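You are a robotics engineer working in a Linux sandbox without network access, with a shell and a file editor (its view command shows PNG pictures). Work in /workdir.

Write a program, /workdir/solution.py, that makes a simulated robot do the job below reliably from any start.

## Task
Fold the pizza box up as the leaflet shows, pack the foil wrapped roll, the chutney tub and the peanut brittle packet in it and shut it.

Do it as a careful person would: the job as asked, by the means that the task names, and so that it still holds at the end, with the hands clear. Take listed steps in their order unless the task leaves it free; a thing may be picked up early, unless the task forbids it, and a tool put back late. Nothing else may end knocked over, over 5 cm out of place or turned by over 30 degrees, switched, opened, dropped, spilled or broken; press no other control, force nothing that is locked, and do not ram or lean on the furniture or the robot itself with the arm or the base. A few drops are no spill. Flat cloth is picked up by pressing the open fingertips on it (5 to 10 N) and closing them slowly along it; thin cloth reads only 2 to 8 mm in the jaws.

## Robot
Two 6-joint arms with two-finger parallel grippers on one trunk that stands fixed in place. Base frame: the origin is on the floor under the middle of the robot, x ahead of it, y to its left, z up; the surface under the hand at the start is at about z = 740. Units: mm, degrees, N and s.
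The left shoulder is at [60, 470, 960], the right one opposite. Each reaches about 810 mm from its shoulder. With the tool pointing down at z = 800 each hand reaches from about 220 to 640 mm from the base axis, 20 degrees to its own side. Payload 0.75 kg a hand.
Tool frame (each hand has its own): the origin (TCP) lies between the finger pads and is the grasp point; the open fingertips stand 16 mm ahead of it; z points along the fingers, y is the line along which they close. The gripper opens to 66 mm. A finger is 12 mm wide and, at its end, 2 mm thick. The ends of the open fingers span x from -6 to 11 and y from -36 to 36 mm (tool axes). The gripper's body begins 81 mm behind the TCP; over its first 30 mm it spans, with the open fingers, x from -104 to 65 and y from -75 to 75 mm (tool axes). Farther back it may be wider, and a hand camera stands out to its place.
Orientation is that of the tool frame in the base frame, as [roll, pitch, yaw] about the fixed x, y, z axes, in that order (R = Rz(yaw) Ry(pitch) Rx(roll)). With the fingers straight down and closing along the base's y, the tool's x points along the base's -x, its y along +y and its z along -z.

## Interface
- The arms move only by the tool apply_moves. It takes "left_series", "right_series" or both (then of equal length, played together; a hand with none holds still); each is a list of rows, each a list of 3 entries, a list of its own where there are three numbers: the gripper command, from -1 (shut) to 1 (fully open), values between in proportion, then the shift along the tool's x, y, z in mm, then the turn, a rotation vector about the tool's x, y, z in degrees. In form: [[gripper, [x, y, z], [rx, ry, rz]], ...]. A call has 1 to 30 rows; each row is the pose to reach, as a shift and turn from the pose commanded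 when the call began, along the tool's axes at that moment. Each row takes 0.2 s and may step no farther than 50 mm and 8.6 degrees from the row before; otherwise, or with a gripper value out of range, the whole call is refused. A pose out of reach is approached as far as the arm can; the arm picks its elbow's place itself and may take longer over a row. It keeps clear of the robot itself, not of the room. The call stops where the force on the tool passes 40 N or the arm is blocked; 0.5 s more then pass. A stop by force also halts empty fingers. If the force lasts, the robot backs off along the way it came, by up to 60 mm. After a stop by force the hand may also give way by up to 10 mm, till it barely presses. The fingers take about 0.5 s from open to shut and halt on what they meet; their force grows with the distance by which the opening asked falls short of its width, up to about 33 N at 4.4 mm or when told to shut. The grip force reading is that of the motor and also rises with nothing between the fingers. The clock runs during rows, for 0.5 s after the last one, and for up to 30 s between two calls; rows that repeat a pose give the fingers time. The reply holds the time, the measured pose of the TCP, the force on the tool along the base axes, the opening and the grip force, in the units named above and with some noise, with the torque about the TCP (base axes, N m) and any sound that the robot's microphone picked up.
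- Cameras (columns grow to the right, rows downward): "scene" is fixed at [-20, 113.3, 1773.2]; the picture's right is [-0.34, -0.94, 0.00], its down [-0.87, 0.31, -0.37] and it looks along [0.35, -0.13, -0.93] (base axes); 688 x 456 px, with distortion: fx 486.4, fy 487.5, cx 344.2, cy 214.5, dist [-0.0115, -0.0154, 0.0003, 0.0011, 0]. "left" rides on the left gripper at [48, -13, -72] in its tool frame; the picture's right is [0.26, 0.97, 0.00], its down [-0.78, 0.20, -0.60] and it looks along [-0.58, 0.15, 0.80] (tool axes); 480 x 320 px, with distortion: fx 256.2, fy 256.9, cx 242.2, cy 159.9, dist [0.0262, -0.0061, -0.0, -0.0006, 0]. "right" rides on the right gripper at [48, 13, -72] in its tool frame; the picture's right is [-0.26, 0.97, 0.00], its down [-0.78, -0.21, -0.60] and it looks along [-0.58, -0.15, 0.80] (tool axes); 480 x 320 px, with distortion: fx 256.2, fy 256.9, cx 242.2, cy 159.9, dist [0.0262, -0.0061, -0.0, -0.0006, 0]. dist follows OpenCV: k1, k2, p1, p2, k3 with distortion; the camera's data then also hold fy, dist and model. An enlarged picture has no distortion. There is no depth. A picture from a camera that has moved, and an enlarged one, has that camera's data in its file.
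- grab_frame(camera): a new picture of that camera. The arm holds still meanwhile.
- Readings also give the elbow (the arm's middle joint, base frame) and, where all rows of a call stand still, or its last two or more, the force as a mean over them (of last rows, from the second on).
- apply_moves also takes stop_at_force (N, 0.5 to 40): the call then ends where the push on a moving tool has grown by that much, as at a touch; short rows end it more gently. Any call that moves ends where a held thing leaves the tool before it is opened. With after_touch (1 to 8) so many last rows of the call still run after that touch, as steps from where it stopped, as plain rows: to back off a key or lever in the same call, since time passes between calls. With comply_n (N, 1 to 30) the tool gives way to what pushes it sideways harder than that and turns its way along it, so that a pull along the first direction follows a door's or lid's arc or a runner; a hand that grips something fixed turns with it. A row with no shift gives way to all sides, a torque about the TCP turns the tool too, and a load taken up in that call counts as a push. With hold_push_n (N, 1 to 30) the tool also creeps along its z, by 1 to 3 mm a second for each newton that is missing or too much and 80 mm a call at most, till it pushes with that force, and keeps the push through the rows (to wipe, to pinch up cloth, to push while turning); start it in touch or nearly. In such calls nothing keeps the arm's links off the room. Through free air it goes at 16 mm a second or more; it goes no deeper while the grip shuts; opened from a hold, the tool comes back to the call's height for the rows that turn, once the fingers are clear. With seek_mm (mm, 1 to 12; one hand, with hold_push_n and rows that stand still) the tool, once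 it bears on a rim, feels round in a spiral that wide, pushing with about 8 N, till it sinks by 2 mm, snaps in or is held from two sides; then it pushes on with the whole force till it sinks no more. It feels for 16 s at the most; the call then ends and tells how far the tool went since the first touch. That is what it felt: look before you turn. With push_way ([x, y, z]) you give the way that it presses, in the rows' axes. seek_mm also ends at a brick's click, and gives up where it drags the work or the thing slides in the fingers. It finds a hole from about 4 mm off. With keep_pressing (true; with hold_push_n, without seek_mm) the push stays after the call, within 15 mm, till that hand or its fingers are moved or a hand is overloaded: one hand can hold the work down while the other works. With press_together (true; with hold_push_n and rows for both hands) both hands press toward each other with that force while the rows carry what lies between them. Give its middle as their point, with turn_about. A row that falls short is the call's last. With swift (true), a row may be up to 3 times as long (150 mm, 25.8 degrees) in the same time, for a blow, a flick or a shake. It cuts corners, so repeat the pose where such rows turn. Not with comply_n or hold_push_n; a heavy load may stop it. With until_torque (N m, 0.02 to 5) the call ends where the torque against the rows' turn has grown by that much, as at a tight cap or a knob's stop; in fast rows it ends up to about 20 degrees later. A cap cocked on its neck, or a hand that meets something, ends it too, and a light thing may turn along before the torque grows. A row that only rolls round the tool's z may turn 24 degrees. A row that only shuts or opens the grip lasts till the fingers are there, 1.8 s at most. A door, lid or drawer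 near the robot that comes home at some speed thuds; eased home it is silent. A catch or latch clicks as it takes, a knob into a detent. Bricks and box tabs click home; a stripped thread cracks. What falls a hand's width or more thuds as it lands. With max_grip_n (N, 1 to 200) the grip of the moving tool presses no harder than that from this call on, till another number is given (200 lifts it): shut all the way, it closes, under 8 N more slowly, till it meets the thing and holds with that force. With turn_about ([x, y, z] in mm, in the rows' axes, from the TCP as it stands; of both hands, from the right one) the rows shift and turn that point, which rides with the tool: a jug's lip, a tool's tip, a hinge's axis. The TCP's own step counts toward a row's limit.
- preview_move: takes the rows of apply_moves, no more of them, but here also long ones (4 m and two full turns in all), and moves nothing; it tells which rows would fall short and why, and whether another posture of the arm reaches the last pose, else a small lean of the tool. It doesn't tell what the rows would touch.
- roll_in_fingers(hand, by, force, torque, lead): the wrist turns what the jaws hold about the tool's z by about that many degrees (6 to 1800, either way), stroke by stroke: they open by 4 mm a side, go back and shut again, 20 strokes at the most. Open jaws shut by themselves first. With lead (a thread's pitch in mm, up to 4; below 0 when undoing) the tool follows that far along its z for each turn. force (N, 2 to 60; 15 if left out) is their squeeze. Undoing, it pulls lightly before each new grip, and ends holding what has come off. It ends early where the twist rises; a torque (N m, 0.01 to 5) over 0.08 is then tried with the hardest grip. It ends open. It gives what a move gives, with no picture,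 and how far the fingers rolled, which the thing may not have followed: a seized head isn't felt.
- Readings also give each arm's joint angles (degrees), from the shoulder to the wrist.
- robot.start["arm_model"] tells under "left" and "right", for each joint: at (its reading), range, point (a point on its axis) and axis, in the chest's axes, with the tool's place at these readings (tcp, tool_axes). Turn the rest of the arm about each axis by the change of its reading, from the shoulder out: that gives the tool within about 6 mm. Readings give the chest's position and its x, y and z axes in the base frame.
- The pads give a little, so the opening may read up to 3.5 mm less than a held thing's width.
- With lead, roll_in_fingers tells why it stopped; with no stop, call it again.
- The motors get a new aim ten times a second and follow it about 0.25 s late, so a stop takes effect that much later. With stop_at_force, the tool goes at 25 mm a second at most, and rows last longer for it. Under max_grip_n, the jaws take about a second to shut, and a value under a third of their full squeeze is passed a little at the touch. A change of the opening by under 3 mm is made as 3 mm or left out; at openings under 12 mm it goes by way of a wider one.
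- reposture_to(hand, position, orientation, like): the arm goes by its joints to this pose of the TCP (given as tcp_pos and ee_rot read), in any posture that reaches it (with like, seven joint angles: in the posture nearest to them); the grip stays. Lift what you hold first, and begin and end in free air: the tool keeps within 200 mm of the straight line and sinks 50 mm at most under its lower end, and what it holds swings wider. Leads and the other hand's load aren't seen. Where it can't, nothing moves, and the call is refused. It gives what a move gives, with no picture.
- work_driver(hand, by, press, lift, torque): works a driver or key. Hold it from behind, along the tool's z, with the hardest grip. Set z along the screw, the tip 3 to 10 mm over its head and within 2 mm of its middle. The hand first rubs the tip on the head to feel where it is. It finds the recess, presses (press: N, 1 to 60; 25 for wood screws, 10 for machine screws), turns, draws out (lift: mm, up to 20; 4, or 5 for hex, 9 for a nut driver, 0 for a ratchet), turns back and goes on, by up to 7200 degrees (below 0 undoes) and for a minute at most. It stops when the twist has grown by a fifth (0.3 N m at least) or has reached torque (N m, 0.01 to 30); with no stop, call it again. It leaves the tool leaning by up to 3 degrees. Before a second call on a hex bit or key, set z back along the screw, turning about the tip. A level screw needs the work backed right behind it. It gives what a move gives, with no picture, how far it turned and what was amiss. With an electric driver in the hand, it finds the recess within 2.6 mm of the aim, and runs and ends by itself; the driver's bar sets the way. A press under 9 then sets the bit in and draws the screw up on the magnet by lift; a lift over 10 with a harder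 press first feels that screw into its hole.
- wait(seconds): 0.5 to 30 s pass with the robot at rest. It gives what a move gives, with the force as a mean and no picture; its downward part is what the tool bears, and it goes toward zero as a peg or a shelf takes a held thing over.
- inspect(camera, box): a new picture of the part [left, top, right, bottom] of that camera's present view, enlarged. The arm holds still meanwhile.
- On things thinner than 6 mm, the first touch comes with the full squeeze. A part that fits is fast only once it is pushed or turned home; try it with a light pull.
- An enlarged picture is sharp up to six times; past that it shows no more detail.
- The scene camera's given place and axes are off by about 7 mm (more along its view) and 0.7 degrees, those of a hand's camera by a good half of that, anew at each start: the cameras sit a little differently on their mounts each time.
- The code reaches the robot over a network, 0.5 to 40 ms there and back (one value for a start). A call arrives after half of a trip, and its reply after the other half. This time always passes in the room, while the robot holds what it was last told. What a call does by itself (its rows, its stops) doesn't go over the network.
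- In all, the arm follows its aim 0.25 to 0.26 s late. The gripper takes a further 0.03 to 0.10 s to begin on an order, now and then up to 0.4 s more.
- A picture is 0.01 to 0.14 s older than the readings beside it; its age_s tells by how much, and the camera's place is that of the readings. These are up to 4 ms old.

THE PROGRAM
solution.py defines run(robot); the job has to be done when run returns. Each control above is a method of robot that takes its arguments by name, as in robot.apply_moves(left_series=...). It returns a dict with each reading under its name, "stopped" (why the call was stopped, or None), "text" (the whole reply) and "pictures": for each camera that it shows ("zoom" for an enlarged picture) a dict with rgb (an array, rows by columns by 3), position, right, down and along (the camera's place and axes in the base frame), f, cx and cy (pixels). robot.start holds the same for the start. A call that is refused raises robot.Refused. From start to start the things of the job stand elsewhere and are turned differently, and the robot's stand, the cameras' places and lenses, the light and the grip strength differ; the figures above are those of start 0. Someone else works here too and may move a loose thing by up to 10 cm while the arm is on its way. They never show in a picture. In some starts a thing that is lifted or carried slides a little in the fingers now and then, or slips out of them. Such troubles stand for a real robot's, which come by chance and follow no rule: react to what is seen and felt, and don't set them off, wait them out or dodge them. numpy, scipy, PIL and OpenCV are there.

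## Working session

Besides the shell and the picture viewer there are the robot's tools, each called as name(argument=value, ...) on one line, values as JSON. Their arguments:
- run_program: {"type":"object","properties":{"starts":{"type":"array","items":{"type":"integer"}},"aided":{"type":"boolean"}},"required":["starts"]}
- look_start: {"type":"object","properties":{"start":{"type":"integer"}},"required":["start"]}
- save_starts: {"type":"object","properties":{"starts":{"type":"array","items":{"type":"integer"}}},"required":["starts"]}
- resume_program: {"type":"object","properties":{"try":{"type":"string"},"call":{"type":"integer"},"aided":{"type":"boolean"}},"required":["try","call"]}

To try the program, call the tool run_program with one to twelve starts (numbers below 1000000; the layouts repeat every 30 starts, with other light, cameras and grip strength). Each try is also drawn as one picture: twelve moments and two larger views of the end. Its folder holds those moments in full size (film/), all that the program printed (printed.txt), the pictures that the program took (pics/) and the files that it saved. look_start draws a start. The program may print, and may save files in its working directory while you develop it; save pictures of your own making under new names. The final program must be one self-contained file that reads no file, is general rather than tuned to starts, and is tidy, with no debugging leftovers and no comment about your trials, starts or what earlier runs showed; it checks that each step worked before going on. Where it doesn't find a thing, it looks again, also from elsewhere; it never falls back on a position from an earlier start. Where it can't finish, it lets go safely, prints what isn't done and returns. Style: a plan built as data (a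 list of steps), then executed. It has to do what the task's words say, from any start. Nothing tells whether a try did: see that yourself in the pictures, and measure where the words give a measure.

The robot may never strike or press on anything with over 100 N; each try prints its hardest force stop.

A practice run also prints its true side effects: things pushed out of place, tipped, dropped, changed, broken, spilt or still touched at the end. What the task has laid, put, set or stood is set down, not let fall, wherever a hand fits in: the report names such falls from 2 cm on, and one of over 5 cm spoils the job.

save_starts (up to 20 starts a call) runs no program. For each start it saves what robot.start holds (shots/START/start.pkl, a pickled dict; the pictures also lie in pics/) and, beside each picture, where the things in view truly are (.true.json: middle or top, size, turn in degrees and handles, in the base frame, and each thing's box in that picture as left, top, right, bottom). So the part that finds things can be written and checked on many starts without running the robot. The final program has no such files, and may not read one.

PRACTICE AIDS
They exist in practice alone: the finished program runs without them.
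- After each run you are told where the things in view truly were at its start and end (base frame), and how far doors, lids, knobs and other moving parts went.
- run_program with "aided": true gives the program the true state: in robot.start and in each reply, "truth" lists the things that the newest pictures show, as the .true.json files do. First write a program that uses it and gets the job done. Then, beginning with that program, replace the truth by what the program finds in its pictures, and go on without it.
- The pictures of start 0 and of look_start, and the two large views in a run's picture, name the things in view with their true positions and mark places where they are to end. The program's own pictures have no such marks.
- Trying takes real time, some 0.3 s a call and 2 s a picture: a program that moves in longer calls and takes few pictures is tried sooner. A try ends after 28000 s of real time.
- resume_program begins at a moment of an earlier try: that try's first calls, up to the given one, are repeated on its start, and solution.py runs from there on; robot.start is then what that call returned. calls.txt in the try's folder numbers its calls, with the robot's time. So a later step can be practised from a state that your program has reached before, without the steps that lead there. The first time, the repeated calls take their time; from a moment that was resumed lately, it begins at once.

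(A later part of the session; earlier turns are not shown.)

```bash
cd /workdir && sed -n 520,1060p solution.py
```

```text
    def refine(self, measure, radii, offset=0.0):
        """Robust Gauss-Newton update, begun at an offset; measure(radius) gives misses (px), their slopes and noise."""
        x0, prior, H = self.x.copy(), inv(self.P), None
        self.x = x0 + offset
        for radius in radii:
            miss, J, noise = measure(radius)
            if len(miss) < 12:
                self.x = x0
                return np.zeros(0)
            w = 1 / (1 + (2 * miss / radius) ** 2) / np.maximum(noise, 2 * radius) ** 2
            H = J.T @ (J * w[:, None]) + prior
            self.x = self.x - np.linalg.solve(H, J.T @ (w * miss) + prior @ (self.x - x0))
        self.P = inv(H)
        return miss

    def see_fingers(self, view, tool):
        """Learn how a hand's camera sits on its mount from its own fingertips.
        tool: the tool's nominal pose in the camera's frame."""
        seen, facing = view.dark_outline()
        if len(seen) < 50:
            return 0.0
        points, tangents = finger_edges(view.width)
        middles = np.c_[np.full(len(points), 2), np.sign(points[:, 1]) * (view.width / 2 + 3), np.zeros(len(points))]

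        def measure(radius):
            T = inv(nudge(self.x[self.MOUNT[view.camera]])) @ tool
            P = apply(T, points)
            xy, n = project_edges(P, tangents @ T[:3, :3].T, view.f)
            n *= np.sign(((xy - project_edges(apply(T, middles), P, view.f)[0]) * n).sum(1))[:, None]
            nearest, good = pair(xy, n, seen, facing, radius)
            slopes = pixel_slopes(P, n, view.f)
            J = np.zeros((len(P), len(self.x)))
            J[:, self.MOUNT[view.camera]] = -np.c_[slopes, np.cross(P, slopes)]
            return ((xy - seen[nearest]) * n).sum(1)[good], J[good], 3.0

        before, results = (self.x, self.P), []
        for shift in product((0, -4, 4), (0, -4, 4), (0, -9, 9)):
            (self.x, self.P), offset = before, np.zeros(len(self.x))
            offset[self.MOUNT[view.camera]][:3] = shift
            miss = self.refine(measure, (15, 10, 6, 4, 2, 1.5, 1.5), offset)
            results.append((np.sum(np.abs(miss) < 0.8) / len(points), self.x, self.P))
        fit, *after = max(results, key=lambda result: result[0])
        self.x, self.P = after if fit > GOOD_FIT else before
        return fit

    def find_box(self, view, turns):
        """Look for the box on the table, turned by any of these angles. Gives the best likeness and, in a list, its
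        pose if that is a new one. The farther a place is from the last one, the better the likeness has to be."""
        step, size, eye = 4.0, 110, self.eye(view)
        tones = view.from_above(eye, TABLE, step)
        evidence = is_card(*tones).astype(np.float32) - is_table(*tones)
        poses, found = panel_poses(self.angles), []
        far = np.linalg.norm(places(np.ones(evidence.shape), step) - self.box[:2, 3], axis=1).reshape(evidence.shape)
        for turn in turns:
            box, stencil = self.box @ pose(R=spin(Z, turn)), np.zeros((2 * size + 1,) * 2, np.uint8)
            for name, panel in PANELS.items():
                P = apply(box @ poses[name], [(x, y, CARD) for x, y in panel[3]]) - eye[:3, 3]
                P = P * (TABLE - eye[2, 3]) / P[:, 2:] + eye[:3, 3] - box[:3, 3]
                cv2.fillPoly(stencil, [np.round(16 * (P[:, 1::-1] / step + size)).astype(np.int32)], 1, shift=4)
            weights = 2.0 * stencil - cv2.dilate(stencil, disc(5))
            score = cv2.filter2D(evidence, -1, weights, borderType=cv2.BORDER_CONSTANT) / np.abs(weights).sum()
            score -= np.maximum(far - 150, 0) / 600
            found.append((score.max(), *places(score == score.max(), step)[0], turn))
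            if turn == 0:
                here = sample(cv2.dilate(score, disc(2)), cells([box[:3, 3]], step))[0]
        best, x, y, turn = max(found)
        return best, [pose((x, y, TABLE), self.box[:3, :3] @ spin(Z, turn))] if best > here + 0.02 else []

    def near_box(self, view, seen, facing):
        """Those edge points whose rays pass near the box."""
        eye, corners = inv(self.box) @ self.eye(view), apply(inv(self.box), self.outline())
        rays = np.c_[seen / view.f, np.ones(len(seen))] @ eye[:3, :3].T
        near = np.zeros(len(seen), bool)
        for height in np.linspace(0, corners[:, 2].max(), 4):
            P = eye[:3, 3] + rays * (height - eye[2, 3]) / np.minimum(rays[:, 2:], -1e-3)
            near |= np.all((P > corners.min(0) - 50) & (P < corners.max(0) + 50), axis=1)
        return seen[near], facing[near]

    def see_box(self, view, reach):
        """Fit the box to a picture, searching `reach` mm wide. Gives the share of the outline that fits."""
        view.outline = view.outline or self.near_box(view, *view.card_outline())
        seen, facing = view.outline
        if len(seen) < 30:
            return 0.0
        self.reset(self.JITTER, 0, [0.01] * 3 + [1e-5] * 3 if view.camera == "scene" else [0.5] * 3 + [0.003] * 3)
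        scale = view.f / np.linalg.norm(self.eye(view)[:3, 3] - self.box[:3, 3])
        G = self.eye_slopes(view)

        def measure(radius):
            world = inv(self.eye(view))
            box = world @ self.box
            poses = {name: box @ T for name, T in panel_poses(self.angles).items()}
            which, xy, n = silhouette(view, poses)
            if len(which) < 12:
                return [], None, None
            nearest, good = pair(seen, facing, xy, n, radius)
            which, xy, n = which[nearest[good]], xy[nearest[good]], n[nearest[good]]
            P = placed_edges(poses, which)[0]
            slopes = pixel_slopes(P, n, view.f)
            J = -np.c_[slopes, np.cross(P, slopes)] @ G
            J[:, self.BOX] = np.c_[slopes @ world[:3, :3], np.cross(P - box[:3, 3], slopes) @ world[:3, :3]]
            for i, crease in enumerate(CREASES):
                _, point, axis, _ = PANELS[crease]
                swing = np.cross(poses[crease][:3, :3] @ axis, P - apply(poses[crease], (*point, CARD / 2)))
                J[:, self.FOLDS.start + i] = np.radians((swing * slopes).sum(1)) * CARRIED[EDGE_OWNERS[which], i]
            return ((xy - seen[good]) * n).sum(1), J, 3.0 * max(1, scale)

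        radii = [r for r in reach * scale * 0.7 ** np.arange(14) if r > 1.5] + [1.5] * 3
        miss = self.refine(measure, radii)
        return np.sum(np.abs(miss) < max(1.2, scale)) / len(seen)


# ---------------------------------------------------------------- the items

# An item: its size, and the colour, height, length and breadth of the patch by which it is known.
Item = namedtuple("Item", "name size colour level patch")
ROLL = Item("foil wrapped roll", (115, 36, 24), is_pale, 22, (112, 32))
TUB = Item("chutney tub", (50, 50, 24), is_green, 24, (34, 34))
PACKET = Item("peanut brittle packet", (75, 40, 18), is_yellow, 9, (75, 40))
ITEMS = ROLL, TUB, PACKET


def spot(item, view, eye, roughly=False, near=None):
    """Pose of an item's foot, its length along x, or None if it is not wholly in the picture. Roughly, it may also
    lie askew or be partly hidden. near: a pose at whose height and in whose neighbourhood alone it is sought."""
    step, found, foot = 1.5, [], TABLE if near is None else near[2, 3]
    tones = view.from_above(eye, foot + item.level, step)
    mask = item.colour(*tones)
    if item is ROLL:
        mask &= ~around(is_green(*tones), 2, 11)        # the tub's rim is as pale
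        if near is not None or not roughly:             # and so is the leaflet, which is broader
            mask &= ~around(cv2.drawContours(np.zeros(mask.shape, np.uint8), blobs(mask, 3, 1), -1, 1, -1), 22, 28)
    if item is PACKET:
        glare = (tones[2] > 0.4) & (tones[0] > 0.2)
        mask |= glare & around(mask, 1, 10)
    for contour in blobs(mask, 3 if item is ROLL else 1, 3 if item is TUB else 1):
        m = cv2.moments(contour if item is ROLL else cv2.convexHull(contour))
        if m["m00"] < 50:
            continue
        middle = vec(m["m01"], m["m10"]) / m["m00"] * step + ROOM[:, 0]
        if near is not None and np.linalg.norm(middle - near[:2, 3]) > 70:
            continue
        spread = np.array([[m["mu02"], m["mu11"]], [m["mu11"], m["mu20"]]]) / m["m00"] * step ** 2
        if item is PACKET:
            smear = item.size[2] * (middle - eye[:2, 3]) / (eye[2, 3] - TABLE)
            spread -= np.outer(smear, smear) / 8
        sizes, axes = np.linalg.eigh(spread)
        sizes = np.sqrt(np.abs(sizes[::-1]) * (16 if item is TUB else 12)) + step
        misfit = np.max(np.abs(sizes - item.patch) / (5 + 0.08 * np.array(item.patch)))
        if misfit < 3 if roughly else misfit < 1 and in_plain_view(contour, tones, 9 if item is TUB else 4):
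            found.append((misfit, *middle, np.degrees(np.arctan2(axes[1, 1], axes[0, 1]))))
    if not found:
        return None
    _, x, y, turn = min(found)
    return pose((x, y, foot), spin(Z, 0 if item is TUB else turn))


def in_plain_view(contour, tones, distance):
    """Whether a patch lies on table or card, with no arm or picture's edge across it."""
    patch = cv2.drawContours(np.zeros(tones[0].shape, np.uint8), [contour], 0, 1, -1)
    warmth, green, _ = tones[:, around(patch, 0, distance + 2) > around(patch, 0, distance)]
    return np.mean((warmth < 0.22) | (warmth > 0.58) | (green > 0.15)) > 0.8


def leaflet_points(view, eye):
    """Where the leaflet hides the table."""
    step = 4.0
    tones = view.from_above(eye, TABLE, step)
    mask = np.zeros(tones[0].shape, np.uint8)
    for contour in blobs(is_pale(*tones) & (tones[2] > 0.2), 2, 1):
        if cv2.contourArea(contour) * step ** 2 > 8000:
            cv2.drawContours(mask, [contour], 0, 1)
    points = places(mask, step)
    return points[points[:, 0] > 400]

# ---------------------------------------------------------------- the robot

# A waypoint: tool pose, jaw opening, push of the fingertips (N); None keeps what was.
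To = namedtuple("To", "pose jaw push by_joints", defaults=(None, None, None, False))
FREE = np.zeros(3)
ASIDE = {"left": pose((270, 500, 1000), DOWN), "right": pose((270, -560, 1000), DOWN)}
WORKING_PLACE = np.array(list(product(range(260, 501, 60), range(-380, 381, 76), (TABLE, TABLE + 50))))
SIDE = {"left": 1, "right": -1}
OTHER = {"left": "right", "right": "left"}
HULL = np.array([(x, y, z) for xs, ys, zs in (((-20, 20), (-78, 78), (-72, -100)), ((58,), (-25, 25), (-68, -92)),
                                              ((-104,), (-22, 22), (-100, -150)))
                 for x in xs for y in ys for z in zs], float)      # corners of the gripper's body


def finger(R, point, width=0.0, which=0):
    """Tool pose that puts the inner end of one fingertip (which: +1, -1; 0 for the middle) at a point."""
    return pose(point - R @ (TIP + which * width / 2 * Y), R)


class Arm:
    """What one arm has been told."""

    def __init__(self, chain, q):
        self.chain, self.jaw = chain, JAW
        self.restart(q)
        self.halted(q)

    def restart(self, q):
        """Go on from where the arm stands."""
        self.wanted, self.push, self.way, self.trim = q, FREE, np.zeros(6), np.zeros(6)
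        self.aim = q - self.chain.lag(q, FREE)[0]

    def halted(self, q):
        """After a stop the robot commands what holds the arm where it is; that is known only roughly."""
        self.sent, self.rough = self.chain.forward(q - self.chain.lag(q, FREE)[0])[0], True

    def command(self, q, push):
        """The pose to ask for so that the joints come to q in spite of load and friction."""
        give, friction = self.chain.lag(q, push)
        self.way = np.clip(self.way + (q - give - self.aim) / 0.15, -1, 1)
        self.wanted, self.push, self.aim = q, push, q - give
        return self.chain.forward(self.aim + friction * self.way + self.trim)[0]


class Body:
    """The robot, driven in true coordinates."""

    def __init__(self, robot):
        self.robot, self.reply = robot, robot.start
        chest = np.array(robot.start["chest position"], float)
        self.chains = {h: Chain(robot.start["arm_model"][h], chest) for h in HANDS}
        self.arms = {h: Arm(self.chains[h], self.q(h)) for h in HANDS}
        self.mounts = {h: inv(View(h, robot.start["pictures"][h]).given) @ self.read(h) for h in HANDS}
        for hand in HANDS:
            self.confirm(hand)
        self.belief = Belief(self.chains)
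        self.overview = View("scene", robot.start["pictures"]["scene"])
        self.leaflet, self.heard = np.zeros((0, 2)), ""
        self.rests = {h: self.resting_pose(h) for h in HANDS}

    def q(self, hand):
        return np.array(self.reply[hand + "_joint angles"], float)[Chain.USED]

    def read(self, hand):
        R = Rotation.from_euler("xyz", self.reply[hand + "_ee_rot"], degrees=True).as_matrix()
        return pose(self.reply[hand + "_tcp_pos"], R)

    def tool(self, hand):
        return self.belief.correction(hand, self.q(hand)) @ self.read(hand)

    def goal(self, hand):
        q = self.arms[hand].wanted
        return self.belief.correction(hand, q) @ self.chains[hand].forward(q)[0]

    def miss(self, hand):
        """How far the fingertips stand from where they are to be."""
        return apply(self.tool(hand), TIP) - apply(self.goal(hand), TIP)

    def width(self, hand):
        return self.reply[hand + "_grip_width"]

    def posture(self, hand, goal):
        """Joint readings for a goal in the elbow-up posture, or None."""
        q = self.belief.joints_for(hand, goal, self.chains[hand].natural(goal))
        if q is not None:
            q[5] = (q[5] + 180) % 360 - 180
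        return q

    def leaflet_foot(self, low, high):
        """The least x that the leaflet takes up between these y."""
        x, y = self.leaflet.T
        return x[(y > low) & (y < high)].min(initial=1000.0)

    def roomy(self, goal):
        """Whether the gripper's body is clear of the table, the robot's plate and shoulders and the leaning leaflet."""
        return all(z > TABLE + 28 and (x > 188 or z > 842) and np.hypot(x - 60, abs(y) - 470) > 140
                   and x < self.leaflet_foot(y - 30, y + 30) + (z - TABLE) / 2 - 10 for x, y, z in apply(goal, HULL))

    def can(self, hand, *goals):
        """Whether the hand can go through these poses."""
        if not all(map(self.roomy, goals)):
            return False
        q = self.posture(hand, goals[0])
        for goal in goals[1:]:
            if self.chains[hand].margin(q) > 4:
                q = self.belief.joints_for(hand, goal, q)
        return self.chains[hand].margin(q) > 4

    def rows(self, hand, path, pace):
        """Waypoints cut into steps of (joint readings, opening, push)."""
        arm, rows = self.arms[hand], []
        here, q, jaw, push = self.goal(hand), arm.wanted, arm.jaw, arm.push
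        for to in path:
            goal, new_jaw, new_push = (old if new is None else new for old, new in zip((here, jaw, push), to))
            far, turn = gap(here, goal)
            far = max(far, np.linalg.norm(new_push - push))
            if to.by_joints:
                arm.trim = np.zeros(6)
                end = self.posture(hand, goal)
                n = 1 if end is None else int(max(far / pace, np.abs(end - q).max() / 5, turn / 5)) + 1
                steps = [end] if end is None else list(np.linspace(q, end, n + 1)[1:])
            else:
                n, steps = int(max(far / pace, turn / min(6, pace / 2))) + 1, []
                for i in range(n):
                    steps.append(q if q is None else self.belief.joints_for(hand, blend(here, goal, (i + 1) / n), q))
                    q = steps[-1]
            if min(map(arm.chain.margin, steps)) < 0:
                raise OutOfReach(f"the {hand} hand cannot reach {goal[:3, 3].round()}", self.homeward(hand, goal))
            shares = np.arange(1, n + 1) / n
            rows += [(step, jaw + (new_jaw - jaw) * t, push + (new_push - push) * t) for step, t in zip(steps, shares)]
            here, q, jaw, push = goal, steps[-1], new_jaw, new_push
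        return rows

    def move(self, paths, pace=30.0, carrying=False, **options):
        """Run the hands' waypoints together. Unless a thing is being carried, card that slips from between the
        fingers is no reason to stop."""
        for h, path in paths.items():
            if path[0].by_joints and self.arms[h].rough:
                self.confirm(h)
        plans = {h: self.rows(h, path, pace) for h, path in paths.items()}
        still = {h: (arm.sent, arm.jaw) for h, arm in self.arms.items()}
        rows = []
        for i in range(max(map(len, plans.values()))):
            steps = {h: plan[min(i, len(plan) - 1)] for h, plan in plans.items()}
            rows.append({**still, **{h: (self.arms[h].command(q, push), jaw) for h, (q, jaw, push) in steps.items()}})
        hands, slips = list(plans), 0
        while rows:
            rows = self.in_small_steps(rows)
            done = self.send(hands, rows[:30], options)
            stopped = self.reply["stopped"]
            if stopped:
                hands, slips = HANDS, slips + 1
                for h, arm in self.arms.items():
                    arm.halted(self.q(h))
                if carrying or slips > 8 or "left the tool" not in stopped:
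                    for h, arm in self.arms.items():
                        arm.restart(self.q(h))
                    if "out of reach" in stopped:
                        raise OutOfReach(stopped.split(";")[0], X if "robot's body" in stopped else FREE)
                    raise Trouble(stopped.split(";")[0])
            rows = rows[done:]

    def confirm(self, hand):
        """In free air, make the robot's commanded pose exactly the one on record."""
        arm = self.arms[hand]
        turn = Rotation.from_matrix(arm.sent[:3, :3]).as_euler("xyz", degrees=True)
        self.reply = self.robot.reposture_to(hand=hand, position=arm.sent[:3, 3].tolist(), orientation=turn.tolist(),
                                             like=self.reply[hand + "_joint angles"])
        arm.rough = False

    def in_small_steps(self, rows):
        last, steps = {h: arm.sent for h, arm in self.arms.items()}, []
        for row in rows:
            n = int(max(np.max(np.divide(gap(last[h], row[h][0]), (48, 8.3))) for h in HANDS)) + 1
            steps += [{h: (blend(last[h], row[h][0], (k + 1) / n), row[h][1]) for h in HANDS} for k in range(n)]
            last = {h: row[h][0] for h in HANDS}
        return steps

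    def send(self, hands, rows, options):
        """One call of rows; gives how many of them were run."""
        series = {}
        for h in hands:
            arm, series[h + "_series"] = self.arms[h], []
            back = inv(arm.sent)
            for row in rows:
                arm.sent, arm.jaw = row[h]
                step = back @ arm.sent
                grip = float(np.clip(2 * arm.jaw / JAW - 1, -1, 1))
                series[h + "_series"].append([grip, step[:3, 3].tolist(), np.degrees(rotvec(step[:3, :3])).tolist()])
        self.reply = self.robot.apply_moves(**series, **options)
        self.listen()
        short = re.search(r"\w+ hand out of reach.*", self.reply["text"])
        if short and not self.reply["stopped"]:
            self.reply["stopped"] = short[0]
        if not self.reply["stopped"]:
            return len(rows)
        row = re.search(r"row (\d+)", self.reply["stopped"])
        return int(row[1]) - 1 if row else len(rows) - 1

    def go(self, hand, *path, **options):
        self.move({hand: path}, **options)

    def listen(self):
        self.heard += " ".join(re.findall(r"heard:.*", self.reply["text"]))

    def dwell(self, seconds=6.0):
        self.reply = self.robot.wait(seconds=seconds)
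        self.listen()

    def homeward(self, hand, goal):
        return unit((self.chains[hand].points[1] - goal[:3, 3]) * (1, 1, 0))

    def drawn_in(self, hand, goal):
        """A pose shifted toward the shoulder as far as it takes to reach it."""
        options = (pose(shift * self.homeward(hand, goal)) @ goal for shift in range(0, 100, 5))
        return next((T for T in options if self.chains[hand].margin(self.posture(hand, T)) > 1), goal)

    def above(self, hand, goal):
        return self.drawn_in(hand, pose(max(0, TABLE + 160 - goal[2, 3]) * Z) @ goal)

    def reach(self, hand, to, grip=10):
        """Come down to a waypoint from above, with the grip limited to so many N from now on."""
        self.go(hand, To(self.above(hand, to.pose), to.jaw, FREE, True), pace=45, max_grip_n=grip)
        self.go(hand, to)

    def hidden_by(self, hand, goal):
        """The share of the working place that an arm hides from the scene camera."""
        eye, (tool, joints, _) = self.overview.given[:3, 3], self.chains[hand].forward(self.posture(hand, goal))
        links, girths = np.linspace(joints[[1, 2, 4]], [joints[2], joints[4], tool[:3, 3]], 12), (40, 55, 85)
        return np.mean([np.any(np.linalg.norm(np.cross(links - eye, unit(point - eye)), axis=2) < girths)
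                        for point in WORKING_PLACE])

    def resting_pose(self, hand):
        """A pose beside the working place, swung out or raised if the arm would be in the scene camera's way."""
        options = []
        for swing, rise in product(range(0, 76, 15), (0, 100)):
            goal = hinge(self.chains[hand].points[1], SIDE[hand] * Z, swing) @ pose(rise * Z) @ ASIDE[hand]
            options.append((self.hidden_by(hand, goal) + (swing + rise) / 1500, goal))
        return min(options, key=lambda option: option[0])[1]

    def is_resting(self, hand):
        return gap(self.goal(hand), self.rests[hand])[0] <= 30

    def rest(self, *hands):
        """Take the hands up and out of the scene camera's view of the table."""
        paths = {}
        for hand in hands:
            if not self.is_resting(hand):
                here = self.goal(hand)
                up = self.above(hand, pose(max(0, TABLE + 150 - here[2, 3]) * SIDE[hand] * Y / 2) @ here)
                paths[hand] = To(up, None, FREE), To(self.rests[hand], JAW, FREE, True)
        if paths:
            self.move(paths, pace=45)

    def view_from(self, hand, target, R, nearest=200):
        """A picture of a point by a hand's camera, with about these tool axes, from as near as may be; or None."""
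        back = np.cross(target - self.chains[hand].points[1], Z)
        for lean, distance in product((0, 12, -12, 24, -24, 36), range(nearest, 400, 30)):
            axes = spin(back, lean) @ R
            goal = pose(target - axes @ (vec(48, 0, -72) + distance * vec(-0.42, 0, 0.91)), axes)
            if goal[2, 3] > TABLE + 95 and self.can(hand, goal):
                try:
                    self.reach(hand, To(goal, JAW))
                except OutOfReach:
                    pass        # the view from where the hand has got to serves as well
                return self.picture(hand)
        return None

    def settle(self, hand, within=1.2, **options):
        """Work against friction until the hand stands at its goal."""
        arm = self.arms[hand]
        for _ in range(3):
            if np.linalg.norm(self.miss(hand)) < within:
                break
            miss = np.clip(arm.wanted - self.q(hand), -1.5, 1.5)
            arm.trim = np.clip(arm.trim + 0.8 * miss, -0.8, 0.8)
            arm.way = np.where(np.abs(miss) > 0.15, np.sign(miss), arm.way)
            self.go(hand, To(), **options)

    def picture(self, camera):
        view = View(camera, self.robot.grab_frame(camera=camera)["pictures"][camera])
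        if camera != "scene":
            view.q, view.width = self.q(camera), self.width(camera)
        return view

    def enlarged(self, points, margin=10):
        """An enlarged scene picture that holds these points."""
        uv = self.overview.pixels(apply(inv(self.belief.eye(self.overview)), points))
        size = self.overview.rgb.shape[1::-1]
        box = np.r_[np.clip(uv.min(0) - margin, 0, np.subtract(size, 40)), np.clip(uv.max(0) + margin, 40, size)]
        return View("scene", self.robot.inspect(camera="scene", box=[int(b) for b in box])["pictures"]["zoom"])


# ---------------------------------------------------------------- folding

def polar(angle, radius=1.0):
    """Point on a panel folded by this angle, in its crease's frame."""
    return vec(0, radius * np.cos(np.radians(angle)), radius * np.sin(np.radians(angle)))


def leaning(hand, lean, camera_out=True):
    """Tool axes in the box frame: jaws across the box, the hand leaning to its own side."""
    side = SIDE[hand] * Y
    return aim(-Z - side * np.tan(np.radians(lean)), side if camera_out else -side)


# Gripping a flat panel's edge: by how many degrees the jaws dip toward it, the push down and outward, and the grip.
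Pinch = namedtuple("Pinch", "dip down outward grip")
LIGHT, FIRM, DEEP = Pinch(0, 22, 3, 10), Pinch(1.1, 29, 5, 13), Pinch(2, 29, 5, 13)
FIRM_FIRST, LIGHT_FIRST = (FIRM, FIRM, DEEP, LIGHT, FIRM), (LIGHT, LIGHT, LIGHT, FIRM, LIGHT)
# Starting a flat panel: where along its crease, its depth, the side of the hand's camera, how far behind the crease
# the pinning fingertip stands, the hand's lean, its least tilt, the pinches to try, and the angle at which a finger
# gets under the edge.
Edge = namedtuple("Edge", "hand station length camera stance lean tilt pinches enough")
EDGES = {
    "near side": Edge("right", 0, 50.5, -Y, 9, 0, 18, LIGHT_FIRST, 10),
    "far side": Edge("right", -50, 50.5, -Y, 9, 0, 18, FIRM_FIRST, 10),
    "inner": Edge("left", 0, 47.7, -X, 2, -25, 38, LIGHT_FIRST, 14),
    "near wing": Edge("right", -240, 42.6, -Y, 9, 0, 18, FIRM_FIRST, 11),
    "far wing": Edge("right", -240, 42.6, -Y, 9, 0, 18, FIRM_FIRST, 11),
    "flap": Edge("right", 0, 43, -X, 9, 0, 18, FIRM_FIRST, 12),
}
# Folding it over: how the left hand pins the box (spot, lean, opening), where and with which tool axes the right one
# pushes, to what angle and how hard, and the angle to which the card then springs back.
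Fold = namedtuple("Fold", "pin station axes end force rest")
FOLDS = {
    "near side": Fold(((15, 45), 45, 60), -15, leaning("right", 35), 146, 16, 83),
    "far side": Fold(((-15, 45), 45, 60), -15, leaning("right", 35), 146, 16, 83),
    "near wing": Fold(((15, -190), 40, 44), -252, leaning("right", 35), 158, 8, 93),
    "far wing": Fold(((-15, -190), 40, 44), -252, leaning("right", 35), 159, 10, 93),
    "flap": Fold(((0, -185), 40, 44), 0, spin(X, 30) @ DOWN, 104, 4, 60),
}
LEVEL = -2.4      # tilt of the jaws at which the outer fingertip is just off the table


class Folder(Body):
    """Strokes of the fingers on the box, at the pose and the crease angles that it is believed to have."""

    def crease(self, name, station):
        """Frame at a point of a crease: x along it, y out to the unfolded panel's edge, z the way the panel rises."""
        parent, point, axis, _ = PANELS[name]
        local = pose(vec(*point, CARD / 2) + station * np.abs(axis), np.c_[axis, np.cross(Z, axis), Z])
        return self.belief.box @ panel_poses(self.belief.angles)[parent] @ local

    def raised(self, hand, *shift):
        """Waypoint shifted from the hand's goal along the box's axes, as far as that is within reach."""
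        return To(self.drawn_in(hand, pose(self.belief.box[:3, :3] @ shift) @ self.goal(hand)))

    def drawn_back(self, hand, distance):
        return To(self.drawn_in(hand, self.goal(hand) @ pose(-distance * Z)))

    def pin(self, hand, spot, lean, opening=60.0, force=24.0, twist=0.0):
        """Press the box onto the table with both fingertips."""
        R, B = spin(Z, twist) @ leaning(hand, lean, lean > 42), self.belief.box
        self.reach(hand, To(B @ finger(R, vec(*spot, 14)), opening))
        self.go(hand, To(B @ finger(R, vec(*spot, 6))), To(push=-force * Z), pace=6)

    def unpin(self, hand):
        self.go(hand, To(push=FREE), self.raised(hand, 0, 0, 10), pace=8)
        self.go(hand, self.raised(hand, 0, 0, 80))

    def drag(self, hand, target):
        """Slide the box over the table under the fingertips. It follows their turn only while it slides, so they
        go in small circles of the same sense on the way."""
        def suits(twist):
            on_floor = finger(spin(Z, twist) @ leaning(hand, 20, False), vec(*spot, 0))
```

```bash
cd /workdir && sed -n 1060,1540p solution.py
```

```text
            on_floor = finger(spin(Z, twist) @ leaning(hand, 20, False), vec(*spot, 0))
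            return self.can(hand, *[blend(B, target, t) @ on_floor for t in (0, 0.5, 1)])

        B = self.belief.box
        spot = np.clip(305 - B[0, 3], 0, 45), 0
        self.pin(hand, spot, 20, JAW, 16, next(filter(suits, (0, 20, -20, 40, -40)), 0))
        held, (far, turn) = inv(B) @ self.goal(hand), gap(B, target)
        there = apply(target @ inv(B) @ self.tool(hand), TIP)
        circles, sense = round(max(0, turn / 2 - far / 100)), np.copysign(1, (inv(B) @ target)[1, 0]) * Z
        way = [pose(spin(sense, 360 * circles * t) @ X * min(18, 72 * circles * min(t, 1 - t)))
               @ blend(B, target, t) @ held for t in np.linspace(0, 1, 12 * circles + 2)]
        wiping = dict(pace=10, hold_push_n=7, push_way=(-self.goal(hand)[2, :3]).tolist())
        self.go(hand, *[To()] * 4, *map(To, way), To(), **wiping)
        for _ in range(5):
            miss = (there - apply(self.tool(hand), TIP)) * (1, 1, 0)
            if np.linalg.norm(miss) < 3:
                break
            self.go(hand, To(pose(miss) @ self.goal(hand)), To(), **wiping)
        self.arms[hand].rough = True
        self.unpin(hand)
        self.belief.put(target)

    def slide_by_front(self, hand, target):
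        """Take the box by its finished front wall and slide it to a pose."""
        B, grip = self.belief.box, finger(DOWN, vec(0, 83.2, 30))
        self.reach(hand, To(B @ grip, 34), 20)
        self.settle(hand)
        self.go(hand, To(jaw=0), To(), To())
        if self.width(hand) < 4:
            raise Trouble("the fingers missed the front wall")
        self.go(hand, To(target @ grip), To(), pace=12)
        self.go(hand, To(jaw=34), To(), To(), To(target @ pose(60 * Z) @ grip))
        self.belief.put(target)

    def lift_edge(self, name, pinch):
        """Pin the card behind a crease with one fingertip, grip the flat panel's edge with the other and tilt the
        hand, so that the edge stays raised."""
        hand, station, length, camera, stance, lean, least, *_ = EDGES[name]
        rest, F = max(0.0, self.belief.angles[name]), self.crease(name, station)
        side, outward = np.sign(F[:3, 0] @ camera), F[:3, 1]
        R = spin(Y, -side * lean) @ aim(-Z, side * X)

        def at(tilt, jaw, height=0.0):
            return F @ finger(spin(X, tilt) @ R, vec(0, -stance, height + CARD / 2), jaw, -np.sign(R[1, 1]))

        def span(tilt):
            rise = np.sin(np.radians(rest - LEVEL)) + stance / length * np.sin(np.radians(tilt - LEVEL))
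            return length * np.sqrt(1 - rise ** 2) + stance * np.cos(np.radians(tilt))

        def slant():
            across = self.tool(hand)[:3, 1]
            return np.degrees(np.arcsin(across[2] * np.sign(across @ outward)))

        def stage(tilt, squeeze=7.0):
            jaw = span(tilt) + slack
            return To(at(tilt, jaw), min(jaw - squeeze, JAW))

        level = wanted = LEVEL - pinch.dip * (rest < 4)
        slack, snug = 0.0, span(level)
        wide = min(JAW, snug + 7)
        self.reach(hand, To(at(level, wide, 8), wide), pinch.grip)
        self.settle(hand)
        self.go(hand, To(at(level, wide)), To(push=-7 * Z), pace=6)
        self.go(hand, To(at(level, snug), snug), To(), To(push=-pinch.down * Z - pinch.outward * outward), pace=6)
        for _ in range(3):
            if abs(slant() - wanted) < 0.35:
                break
            level -= slant() - wanted
            self.go(hand, To(at(level, snug)))
        self.go(hand, stage(level, 10), To(), To())
        slack = np.clip(self.width(hand) - snug, -5, 2)
        top = max(least, np.interp(rest, (0, 5, 12), (18, 27, 36)))
        self.go(hand, stage(top / 2), stage(top), *[To()] * 5, pace=8)
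        self.go(hand, stage(top / 2), stage(top / 2, -5), To(push=FREE), pace=10)
        self.go(hand, self.raised(hand, 0, 0, 10), self.raised(hand, 0, 0, 75))

    def press_over(self, hand, name):
        """Fold a raised panel past upright with one finger and let the crease set. One that has been folded
        already, but has sprung back too far, is pressed harder."""
        (_, station, R, end, force, rest), length = FOLDS[name], EDGES[name].length
        F = self.crease(name, station)
        R = spin(X, -4) @ F[:3, :3].T @ self.belief.box[:3, :3] @ R
        outer, start = np.sign(R[1, 1]), self.belief.angles[name]
        force += 3 * (start > rest - 20)
        lowest, face = 0.5 + 5 * abs(R[2, 0]), min(90, np.degrees(np.arctan2(-R[2, 2], -R[1, 2])))

        def at(angle, out=0.0, up=0.0):
            edge, jaw = polar(angle, length), np.interp(angle, (50, 90), (JAW, 36))
            tip = polar(angle, length - 11)
            if angle < face:
                tip = edge - polar(face, np.clip((edge[2] - lowest) / polar(face)[2], 0, 11))
            tip += polar(angle - 90, CARD / 2) + out * Y + polar(face, up)
            push = np.interp(angle, (40, 70), (-7, 0)) * Y
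            push += polar(angle + 90, np.interp(angle, (40, end - 20, end), (0, min(5, force), force)))
            return To(F @ finger(R, tip, jaw, outer), jaw, F[:3, :3] @ push * (out == 0))

        self.reach(hand, at(start, 7, 50))
        self.go(hand, at(start, 7, 8))
        self.settle(hand)
        self.go(hand, at(start, 7), at(start), To(), pace=4)
        self.go(hand, *[at(angle) for angle in np.arange(end, start, -6)[::-1]], pace=8)
        self.dwell()
        free = min(80, rest)
        self.go(hand, *[at(angle) for angle in np.linspace(end, free, 5)], at(free, 6, 45), pace=14)

    def fold_ear(self, hand, s):
        """The outer finger turns an ear in, low down; the inner one takes over and the jaws pinch it to its wall."""
        e, B, R = SIDE[hand], self.belief.box, leaning(hand, 25)
        root = apply(panel_poses(self.belief.angles)[SIDES[s] + " side"], (s * 94, e * 83.2, CARD / 2))

        def at(outer, inner, out, up=0.0):
            return To(B @ finger(R, root + vec(-s * (outer + inner) / 2, e * out, up)), inner - outer)

        self.reach(hand, at(-15, 35, 33))
        self.go(hand, at(10, 60, 34), at(25, 75, 26), at(31, 78, 12), at(29, 78, -6), at(19, 34, -6), pace=7)
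        self.go(hand, at(18, 33, 12), at(-22, 33, 12), pace=4)
        self.go(hand, at(-23, 38, -8), at(-22, 35, -28), at(-3, 25, -30), pace=7)
        self.dwell()
        self.go(hand, at(-20, 44, -25), at(-20, 44, 8), at(-20, 44, 8, 60), pace=14)

    def across_front(self, outer, tilt, jaw=JAW, push=FREE):
        """Waypoint with the jaws across the front wall: the outer fingertip at this y and z, the hand leaning out."""
        B = self.belief.box
        return To(B @ finger(spin(X, -tilt) @ DOWN, vec(25, *outer), jaw, 1), jaw, B[:3, :3] @ push)

    def on_front(self, angle, radius, jaw=JAW, force=0.0):
        point = vec(0, 86.5, CARD / 2) + polar(angle, radius) + polar(angle - 90, CARD / 2)
        return self.across_front(point[1:], 45, jaw, polar(angle + 90, force))

    def loosen_front(self, hand):
        """Lift the front wall by the raised edge of its inner wall, so that it stays off the table."""
        def at(y, z):
            return self.across_front((y, z), 30)

        def bent(front, inner):
            return at(*apply(panel_poses(dict(front=front, top=10, inner=inner))["inner"], (0, 184, 0))[1:])

        self.reach(hand, at(202, 14))
        self.settle(hand)
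        self.go(hand, at(202, 5), at(181, 5), at(178, 20), bent(15, 30), bent(30, 42), bent(42, 46), pace=6)
        self.dwell()
        self.go(hand, bent(25, 35), bent(10, 22), at(205, 35), pace=10)

    def curl_inner(self, hand):
        """Fold the inner wall far over the front wall, which the other hand holds down."""
        B, R = self.belief.box, leaning(hand, 40)

        def at(y, z, push=FREE):
            return To(B @ finger(R, vec(0, y, z)), JAW, B[:3, :3] @ push)

        def bent(angle):
            off = CARD / 2 + 4.5 * abs(polar(angle - 140)[2])
            point = vec(0, 144.2, 2.8) + polar(angle, 38) + polar(angle - 90, off)
            return at(*point[1:], polar(angle + 90, np.interp(angle, (30, 150), (1, 4))))

        self.reach(hand, at(206, 15))
        self.settle(hand)
        self.go(hand, at(206, 6), at(186, 6), pace=6)
        self.go(hand, *map(bent, range(26, 157, 10)), pace=6)
        self.dwell()
        self.go(hand, *map(bent, (130, 105, 80)), at(175, 60), pace=10)

    def raise_front(self, hand):
        """Wedge a finger under the front wall and stand it up against the ears."""
        at = self.across_front
        self.reach(hand, at((158, 12), 45))
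        self.settle(hand)
        self.go(hand, at((158, 3), 45), at((156, 2), 45, push=-4 * Z), at((132, 2), 45, push=-4 * Z), pace=5)
        self.go(hand, *[self.on_front(angle, 40, force=4) for angle in (20, 45, 65, 92)], pace=6)
        self.dwell(4)
        self.go(hand, self.on_front(65, 42), self.on_front(35, 48), pace=10)
        self.go(hand, self.raised(hand, 0, 40, 50))

    def hold_sides(self, hand):
        """Lay the fingers on the back ears and press: that stands both side walls upright and pins the box."""
        R, B = leaning(hand, 55, False), self.belief.box
        self.reach(hand, To(B @ finger(R, vec(0, -60, 62)), JAW))
        self.settle(hand)
        self.go(hand, To(B @ finger(R, vec(0, -60, 45))), To(push=-12 * Z), pace=5)
        self.go(hand, To(jaw=58), To(jaw=52), To(jaw=46), To(push=-20 * Z), pace=5)

    def roll_front(self, hand):
        """One finger holds the front wall upright; the other turns the inner wall down over the ears."""
        def spanning(top, inner, height, down):
            outer = vec(0, 87.9, height)
            across = outer - apply(panel_poses(dict(front=90, top=top, inner=inner))["inner"], (0, 181, 0))
            tilt = np.degrees(np.arctan2(-across[2], across[1]))
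            return self.across_front(outer[1:], tilt, np.linalg.norm(across), vec(0, -3, -down))

        start = self.on_front(35, 48)
        self.reach(hand, start._replace(pose=pose((0, 40, 50)) @ start.pose), 200)
        self.go(hand, start, pace=15)
        self.go(hand, self.on_front(55, 47), self.on_front(72, 43, force=2), self.on_front(90, 38, force=3),
                self.on_front(90, 38, jaw=48, force=3), pace=5)
        for stage in ((3, 85, 36, 0), (5, 102, 33, 1), (8, 120, 29, 3), (12, 138, 24, 5), (25, 140, 20, 6)):
            self.go(hand, spanning(*stage), pace=5)
        self.go(hand, self.across_front((87.9, 18), 0, 12, -6 * Z), To(self.across_front((87.9, 18), 0, 9).pose, 0),
                To(), To())
        self.dwell(4)

    def bear_on_rim(self, hand, goal, most):
        """Press down harder step by step until the force passes `most`, then lift the fingers.
        Tells whether they have stayed on the rim."""
        for force in range(18, 40, 5):
            self.go(hand, To(goal, push=-force * Z), *[To()] * 5, pace=4)
            slipped = apply(self.tool(hand), TIP)[2] < TABLE + 46
            if slipped or np.linalg.norm(self.reply[hand + "_contact_force"]) > most:
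                break
        self.dwell(4)
        self.go(hand, To(push=FREE), self.drawn_back(hand, 16), pace=8)
        return not slipped

    def ease_grip(self, hand, play):
        """Keep the shut jaws snug on what they hold, but without squeezing it. The gripper leaves out small changes;
        if it ignores the force limit, it is opened by `play` mm instead."""
        self.go(hand, To(), To(), To(), max_grip_n=3)
        if self.reply[hand + "_grip_force"] > 10:
            self.go(hand, To(jaw=self.width(hand) + play), To(), To(), To(), max_grip_n=200)

    def press_rim(self, hand):
        """Press the rim of the double wall, which the other hand spans, until both tabs have clicked."""
        B, R = self.belief.box, aim(vec(0.45, 0.2, -1), -Y)

        def at(y, z, force=0.0):
            return To(B @ finger(R, vec(-55, y, z)), 0, -force * Z)

        self.go(hand, To(B @ finger(R, vec(-66, 10, 110)), 0, FREE, True), To(at(83, 64).pose @ pose(-18 * Z)))
        for y, play in ((83.5, 2.0), (85.5, 2.5), (82.0, 2.2), (85.0, 1.8)):
            self.go(hand, at(y, 64), pace=6)
            self.settle(hand)
            self.go(hand, at(y, 57), at(y, 56, 10), pace=4)
            self.ease_grip(OTHER[hand], play)
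            self.bear_on_rim(hand, at(y, 54).pose, 32)
            if self.has_clicked():
                break
            self.go(OTHER[hand], To(jaw=0), To(), To(), max_grip_n=200)
        self.go(hand, self.drawn_back(hand, 25), self.raised(hand, -10, -90, 25))

    def has_clicked(self):
        return self.heard.count("click") >= 2

    def seat_rim(self, hand):
        """Press the finished front wall's rim down with a fingertip over each tab."""
        def at(z):
            return self.belief.box @ finger(leaning(hand, -14), vec(0, 83.5, z))

        self.reach(hand, To(at(66), JAW))
        self.settle(hand)
        self.go(hand, To(at(57)), To(at(56), push=-10 * Z), pace=4)
        seated = self.bear_on_rim(hand, at(54), 27)
        self.go(hand, self.raised(hand, 0, 0, 50))
        return seated

    def hold_rim(self, hand):
        """Lay the fingers on the front wall's rim and press."""
        R, B = leaning(hand, 55, False), self.belief.box
        self.reach(hand, To(B @ finger(R, vec(0, 76, 66)), 56))
        self.settle(hand)
        self.go(hand, To(B @ finger(R, vec(0, 76, 56))), To(push=-20 * Z), pace=5)

    def lift_lid(self, hand):
        """Take the flat lid by a wing and swing it up with the back wall, so that it stays off the table."""
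        B, grip = self.belief.box, finger(leaning(hand, 40, False), vec(-77, -222, 27))

        def at(angle):
            return To(B @ panel_poses(dict(back=angle))["lid"] @ grip)

        self.reach(hand, To(B @ grip @ pose(-55 * Z), 26))
        self.go(hand, at(0))
        self.settle(hand)
        self.go(hand, To(jaw=0), To(), To())
        self.go(hand, *[at(angle) for angle in np.linspace(0, 60, 7)], pace=12)
        self.dwell()
        self.go(hand, at(45), at(30), To(jaw=26), To(), To(), pace=12)
        self.go(hand, self.drawn_back(hand, 55))

    def on_lid(self, hand, back, lid, station=-283.0, off=3.0):
        """Waypoint with both fingertips on the outside of the lid."""
        B, T = self.belief.box, panel_poses(dict(back=back, lid=lid))["lid"]
        R = leaning(hand, np.interp(back + lid, (20, 60), (50, 60)), False)
        return To(B @ finger(R, apply(T, (0, station, -off))), 50)

    def push_lid(self, hand, stages):
        """Get behind the open lid and push it through these stages of back wall angle, lid angle and station."""
        back, lid = self.belief.angles["back"], self.belief.angles["lid"]
        self.reach(hand, self.on_lid(hand, back, lid, -355, 0 if back + lid < 40 else 40))
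        self.go(hand, self.on_lid(hand, back, lid, -335, 22), self.on_lid(hand, back, lid, off=22), pace=12)
        ahead = [stage for stage in stages[:-1] if stage[0] + stage[1] > back + lid + 10] + [stages[-1]]
        self.go(hand, *[self.on_lid(hand, *stage) for stage in ahead], pace=10)

    def tucking(self, lid, flap, down=28.0, above=0.0):
        """Waypoint with one fingertip on the lid and the other on its flap."""
        B, poses = self.belief.box, panel_poses(dict(back=90, lid=lid, flap=flap))
        front = apply(poses["flap"], (0, -300 - down, 0))
        across = front - apply(poses["lid"], (0, -270, 0))
        R, jaw = spin(X, np.degrees(np.arctan2(across[2], across[1]))) @ DOWN, np.linalg.norm(across)
        return To(B @ finger(R, front + above * Z, jaw, 1), jaw)

    def tuck_flap(self):
        """The left hand takes the lowered lid over and tucks its flap in while the right one backs the box."""
        B, flap, R = self.belief.box, self.belief.angles["flap"], leaning("right", 50, False)
        self.go("left", self.tucking(64, flap, above=40)._replace(by_joints=True), self.tucking(64, flap, above=8),
                max_grip_n=20)
        self.go("left", self.tucking(68, flap), pace=6)
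        self.go("right", self.raised("right", 0, -90, 10), To(B @ finger(R, vec(0, -115, 44)), 50))
        self.go("right", To(B @ finger(R, vec(0, -91, 44))), pace=6)
        self.go("left", self.tucking(70, 75), self.tucking(71, 92), pace=5)
        for flap in (120, 132, 142):
            for stage in ((72, flap), (76, flap - 3, 26), (80, flap - 10, 22)):
                self.go("left", self.tucking(*stage), pace=5)
            if self.miss("left")[2] < 5:
                break
        else:
            raise Trouble("the flap catches on the front wall")
        self.go("left", To(B @ finger(DOWN, vec(0, 35, 76), 50, -1), 50), To(B @ finger(DOWN, vec(0, 35, 56), 50, -1)),
                To(push=-8 * Z), pace=5)
        self.dwell()
        self.go("right", self.raised("right", 0, -60, 20))
        self.unpin("left")


# ---------------------------------------------------------------- the job

# Where the box may lie for a piece of work, so that the hands reach it and clear the robot's plate: the least, best
# and most x of its middle line at the station worked on, and the same for the y of its floor.
Berth = namedtuple("Berth", "station x y")
BERTHS = {
    "inner": Berth(0, (345, 375, 382), (-88, -77, -62)),
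    "near side": Berth(0, (367, 377, 394), (-110, -77, -55)),
    "far side": Berth(-30, (325, 372, 388), (-110, -74, -62)),
    "ears": Berth(0, (352, 366, 380), (-88, -72, -50)),
    "front": Berth(60, (355, 367, 379), (-86, -72, -58)),
    "near wing": Berth(-245, (366, 375, 387), (50, 61, 78)),
    "far wing": Berth(-245, (325, 368, 388), (42, 56, 75)),
    "flap": Berth(-245, (335, 370, 388), (42, 52, 78)),
    "lid": Berth(-220, (360, 371, 388), (32, 42, 55)),
}
PARKED = 545, 182   # items beyond this x or this y are out of the way
HANDY = 635         # mm from the left shoulder within which an item is easy to take
GENTLE = 5          # N of grip on the food
SPACES = {ROLL: (0, -40, 0), TUB: (36, 24, 0), PACKET: (-35, 24, 90)}      # x, y and turn in the box
SEARCH = (400, 130), (400, 330), (270, 250), (530, 230), (280, 40), (520, 20), (400, -90)
TRAY = {"near side": 89.5, "far side": 89.5, "front": 89.5, "top": 90, "inner": 90,
        "near front ear": 90, "far front ear": 90}
LID_UP = (35, 0), (50, 0), (70, 4), (88, 10)
LID_DOWN = (90, 25, -270), (90, 40, -250), (90, 52, -232), (90, 64, -218)
LID_AGAIN = (62, 52, -160), (76, 55, -160), (90, 58, -160), (90, 68, -162)      # a bent lid is soft: push by its hinge


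def footprint(item, where, ends=0.0, sides=0.0):
    length, breadth = item.size[0] / 2 + ends, item.size[1] / 2 + sides
    return apply(where, [(length, breadth, 0), (-length, breadth, 0), (-length, -breadth, 0), (length, -breadth, 0)])


def turned(where, turns):
    return [where @ pose(R=spin(Z, turn)) for turn in turns]


def alike(item, where):
    """The poses in which an item looks the same."""
    return turned(where, range(0, 360, 30 if item is TUB else 180))


def holds(most_lean):
    """Tool poses, in an item's frame, with the jaws across it; the plainest first."""
    ways = product((0, 15, -15, 30, -30, 40, -40), (0, 12, -12, 20, -20))
    for lean, tilt in sorted(ways, key=lambda way: abs(way[0]) + 2 * abs(way[1])):
        if abs(lean) <= most_lean:
            R = spin(Y, lean) @ spin(X, tilt) @ DOWN
            yield finger(R, vec(0, 0, 13 + abs(tilt) / 3 + abs(lean) / 20) + 7 * R[:, 2])


def clearance(tool, opening, obstacles):
    """The least gap between these points and the wedge that the fingers span."""
    x, y, z = apply(inv(tool), obstacles).T
    back = TIP[2] - z
    gaps = abs(x - TIP[0]) - 5 - 0.36 * back, abs(y) - opening / 2 - 2 - 0.31 * back, -back
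    return np.max(gaps, axis=0).min(initial=99)


# How to move an item: the hand, the item's pose, the hold on it, the opening with which the fingers come down, its new
# pose, and whether it is only slid along the table.
Way = namedtuple("Way", "hand where hold opening target sliding")
Held = namedtuple("Held", "hand taken_at width")


class Worker(Folder):
    """The steps. Each makes one attempt, begins and ends with the hands at rest, and tells whether it worked."""

    def __init__(self, robot):
        super().__init__(robot)
        self.locked, self.held, self.astray, self.last_seen = False, None, set(), {}
        self.outcomes, self.leeway = [], np.zeros(3)

    def angle(self, crease):
        return self.belief.angles[crease]

    def foresee(self, *outcomes):
        """Note what the next stroke may make of the creases, the likeliest first: angles, or angles with spreads."""
        self.outcomes = outcomes

    def suppose(self, state, outcome, box=None):
        """Go back to an earlier belief, with the creases as in an outcome and the box perhaps elsewhere."""
        self.belief.x, self.belief.P = map(np.copy, state)
        for crease, angle in outcome.items():
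            self.belief.expect(crease, *np.r_[angle, 8][:2])
        if box is not None:
            self.belief.put(box)

    def look(self, close=None, shift=6):
        """Find the box anew, and tell from the foreseen outcomes the one that has come about. If an arm that holds
        the box hides it, the likeliest is assumed until the next look.
        close: a hand and the y, in the box, at which its camera is to look too."""
        belief, views, outcomes = self.belief, [], self.outcomes or [{}]
        belief.loosen(shift, shift / 3)
        if close:
            hand, y = close
            R = belief.box[:3, :3] @ leaning(hand, 10)
            views = [view for view in [self.view_from(hand, apply(belief.box, (0, y, 25)), R, 260)] if view]
            self.rest(hand)
        before, held = (belief.x, belief.P), not all(map(self.is_resting, HANDS))
        for wide in [False] if held else [False, True]:
            scene = self.picture("scene") if wide else self.enlarged(belief.outline(), 15 + shift)
            turns, results = range(-45, 46, 3) if wide else range(-shift // 6 * 3, shift // 2 + 1, 3), []
            for rank, outcome in enumerate(outcomes):
                self.suppose(before, outcome)
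                for box in [None] + belief.find_box(scene, turns)[1]:
                    self.suppose(before, outcome, box)
                    fits = [belief.see_box(view, 10) for view in [scene] + views]
                    results.append((np.mean(fits) - 0.01 * rank, fits, belief.x, belief.P))
            _, fits, belief.x, belief.P = max(results, key=lambda result: result[0])
            if fits[0] > 0.5:
                self.outcomes = []
                return
        self.suppose(before, outcomes[0])
        if not held:
            raise Trouble("the box is not in sight")

    def find_blank(self):
        self.rest(*HANDS)
        self.overview = self.picture("scene")
        self.belief.put(pose((370, -100, TABLE)))
        likeness, elsewhere = self.belief.find_box(self.overview, range(-180, 180, 3))
        if likeness < 0.45:
            return False
        for box in elsewhere:
            self.belief.put(box)
        self.leaflet = leaflet_points(self.overview, self.belief.eye(self.overview))
        self.look(shift=12)
        return True

    def calibrate(self, views):
        """Look at the blank with both hands' cameras, which tells the errors of the arms and of all cameras."""
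        good = dict.fromkeys(HANDS, 0)
        for hand, y in (("left", 120), ("right", -140)):
            s = SIDE[hand]
            for turn, lean in views:
                R = spin(X, -s * lean) @ spin(Z, -s * turn) @ DOWN
                view = self.view_from(hand, np.maximum(apply(self.belief.box, (0, y, 0)), (330, -400, 0)), R)
                if view:
                    fingers = self.belief.see_fingers(view, self.mounts[hand])
                    before = self.belief.x.copy(), self.belief.P.copy()
                    fit = self.belief.see_box(view, 30)
                    if fit < GOOD_FIT:
                        self.belief.x, self.belief.P = before
                    good[hand] += min(fit, fingers) >= GOOD_FIT
            self.rest(hand)
        self.look()
        self.leaflet = leaflet_points(self.overview, self.belief.eye(self.overview))
        return min(good.values()) >= 2

    # ------------------------------------------------------------ items

    def survey(self):
        """A fresh picture of the whole table, and the items seen in it."""
        view = self.overview = self.picture("scene")
        found = {item: spot(item, view, self.belief.eye(view)) for item in ITEMS}
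        return {item: where for item, where in found.items() if where is not None}

    def glance(self, point):
        """A picture of the table about a point, by the left hand's camera; or None."""
```

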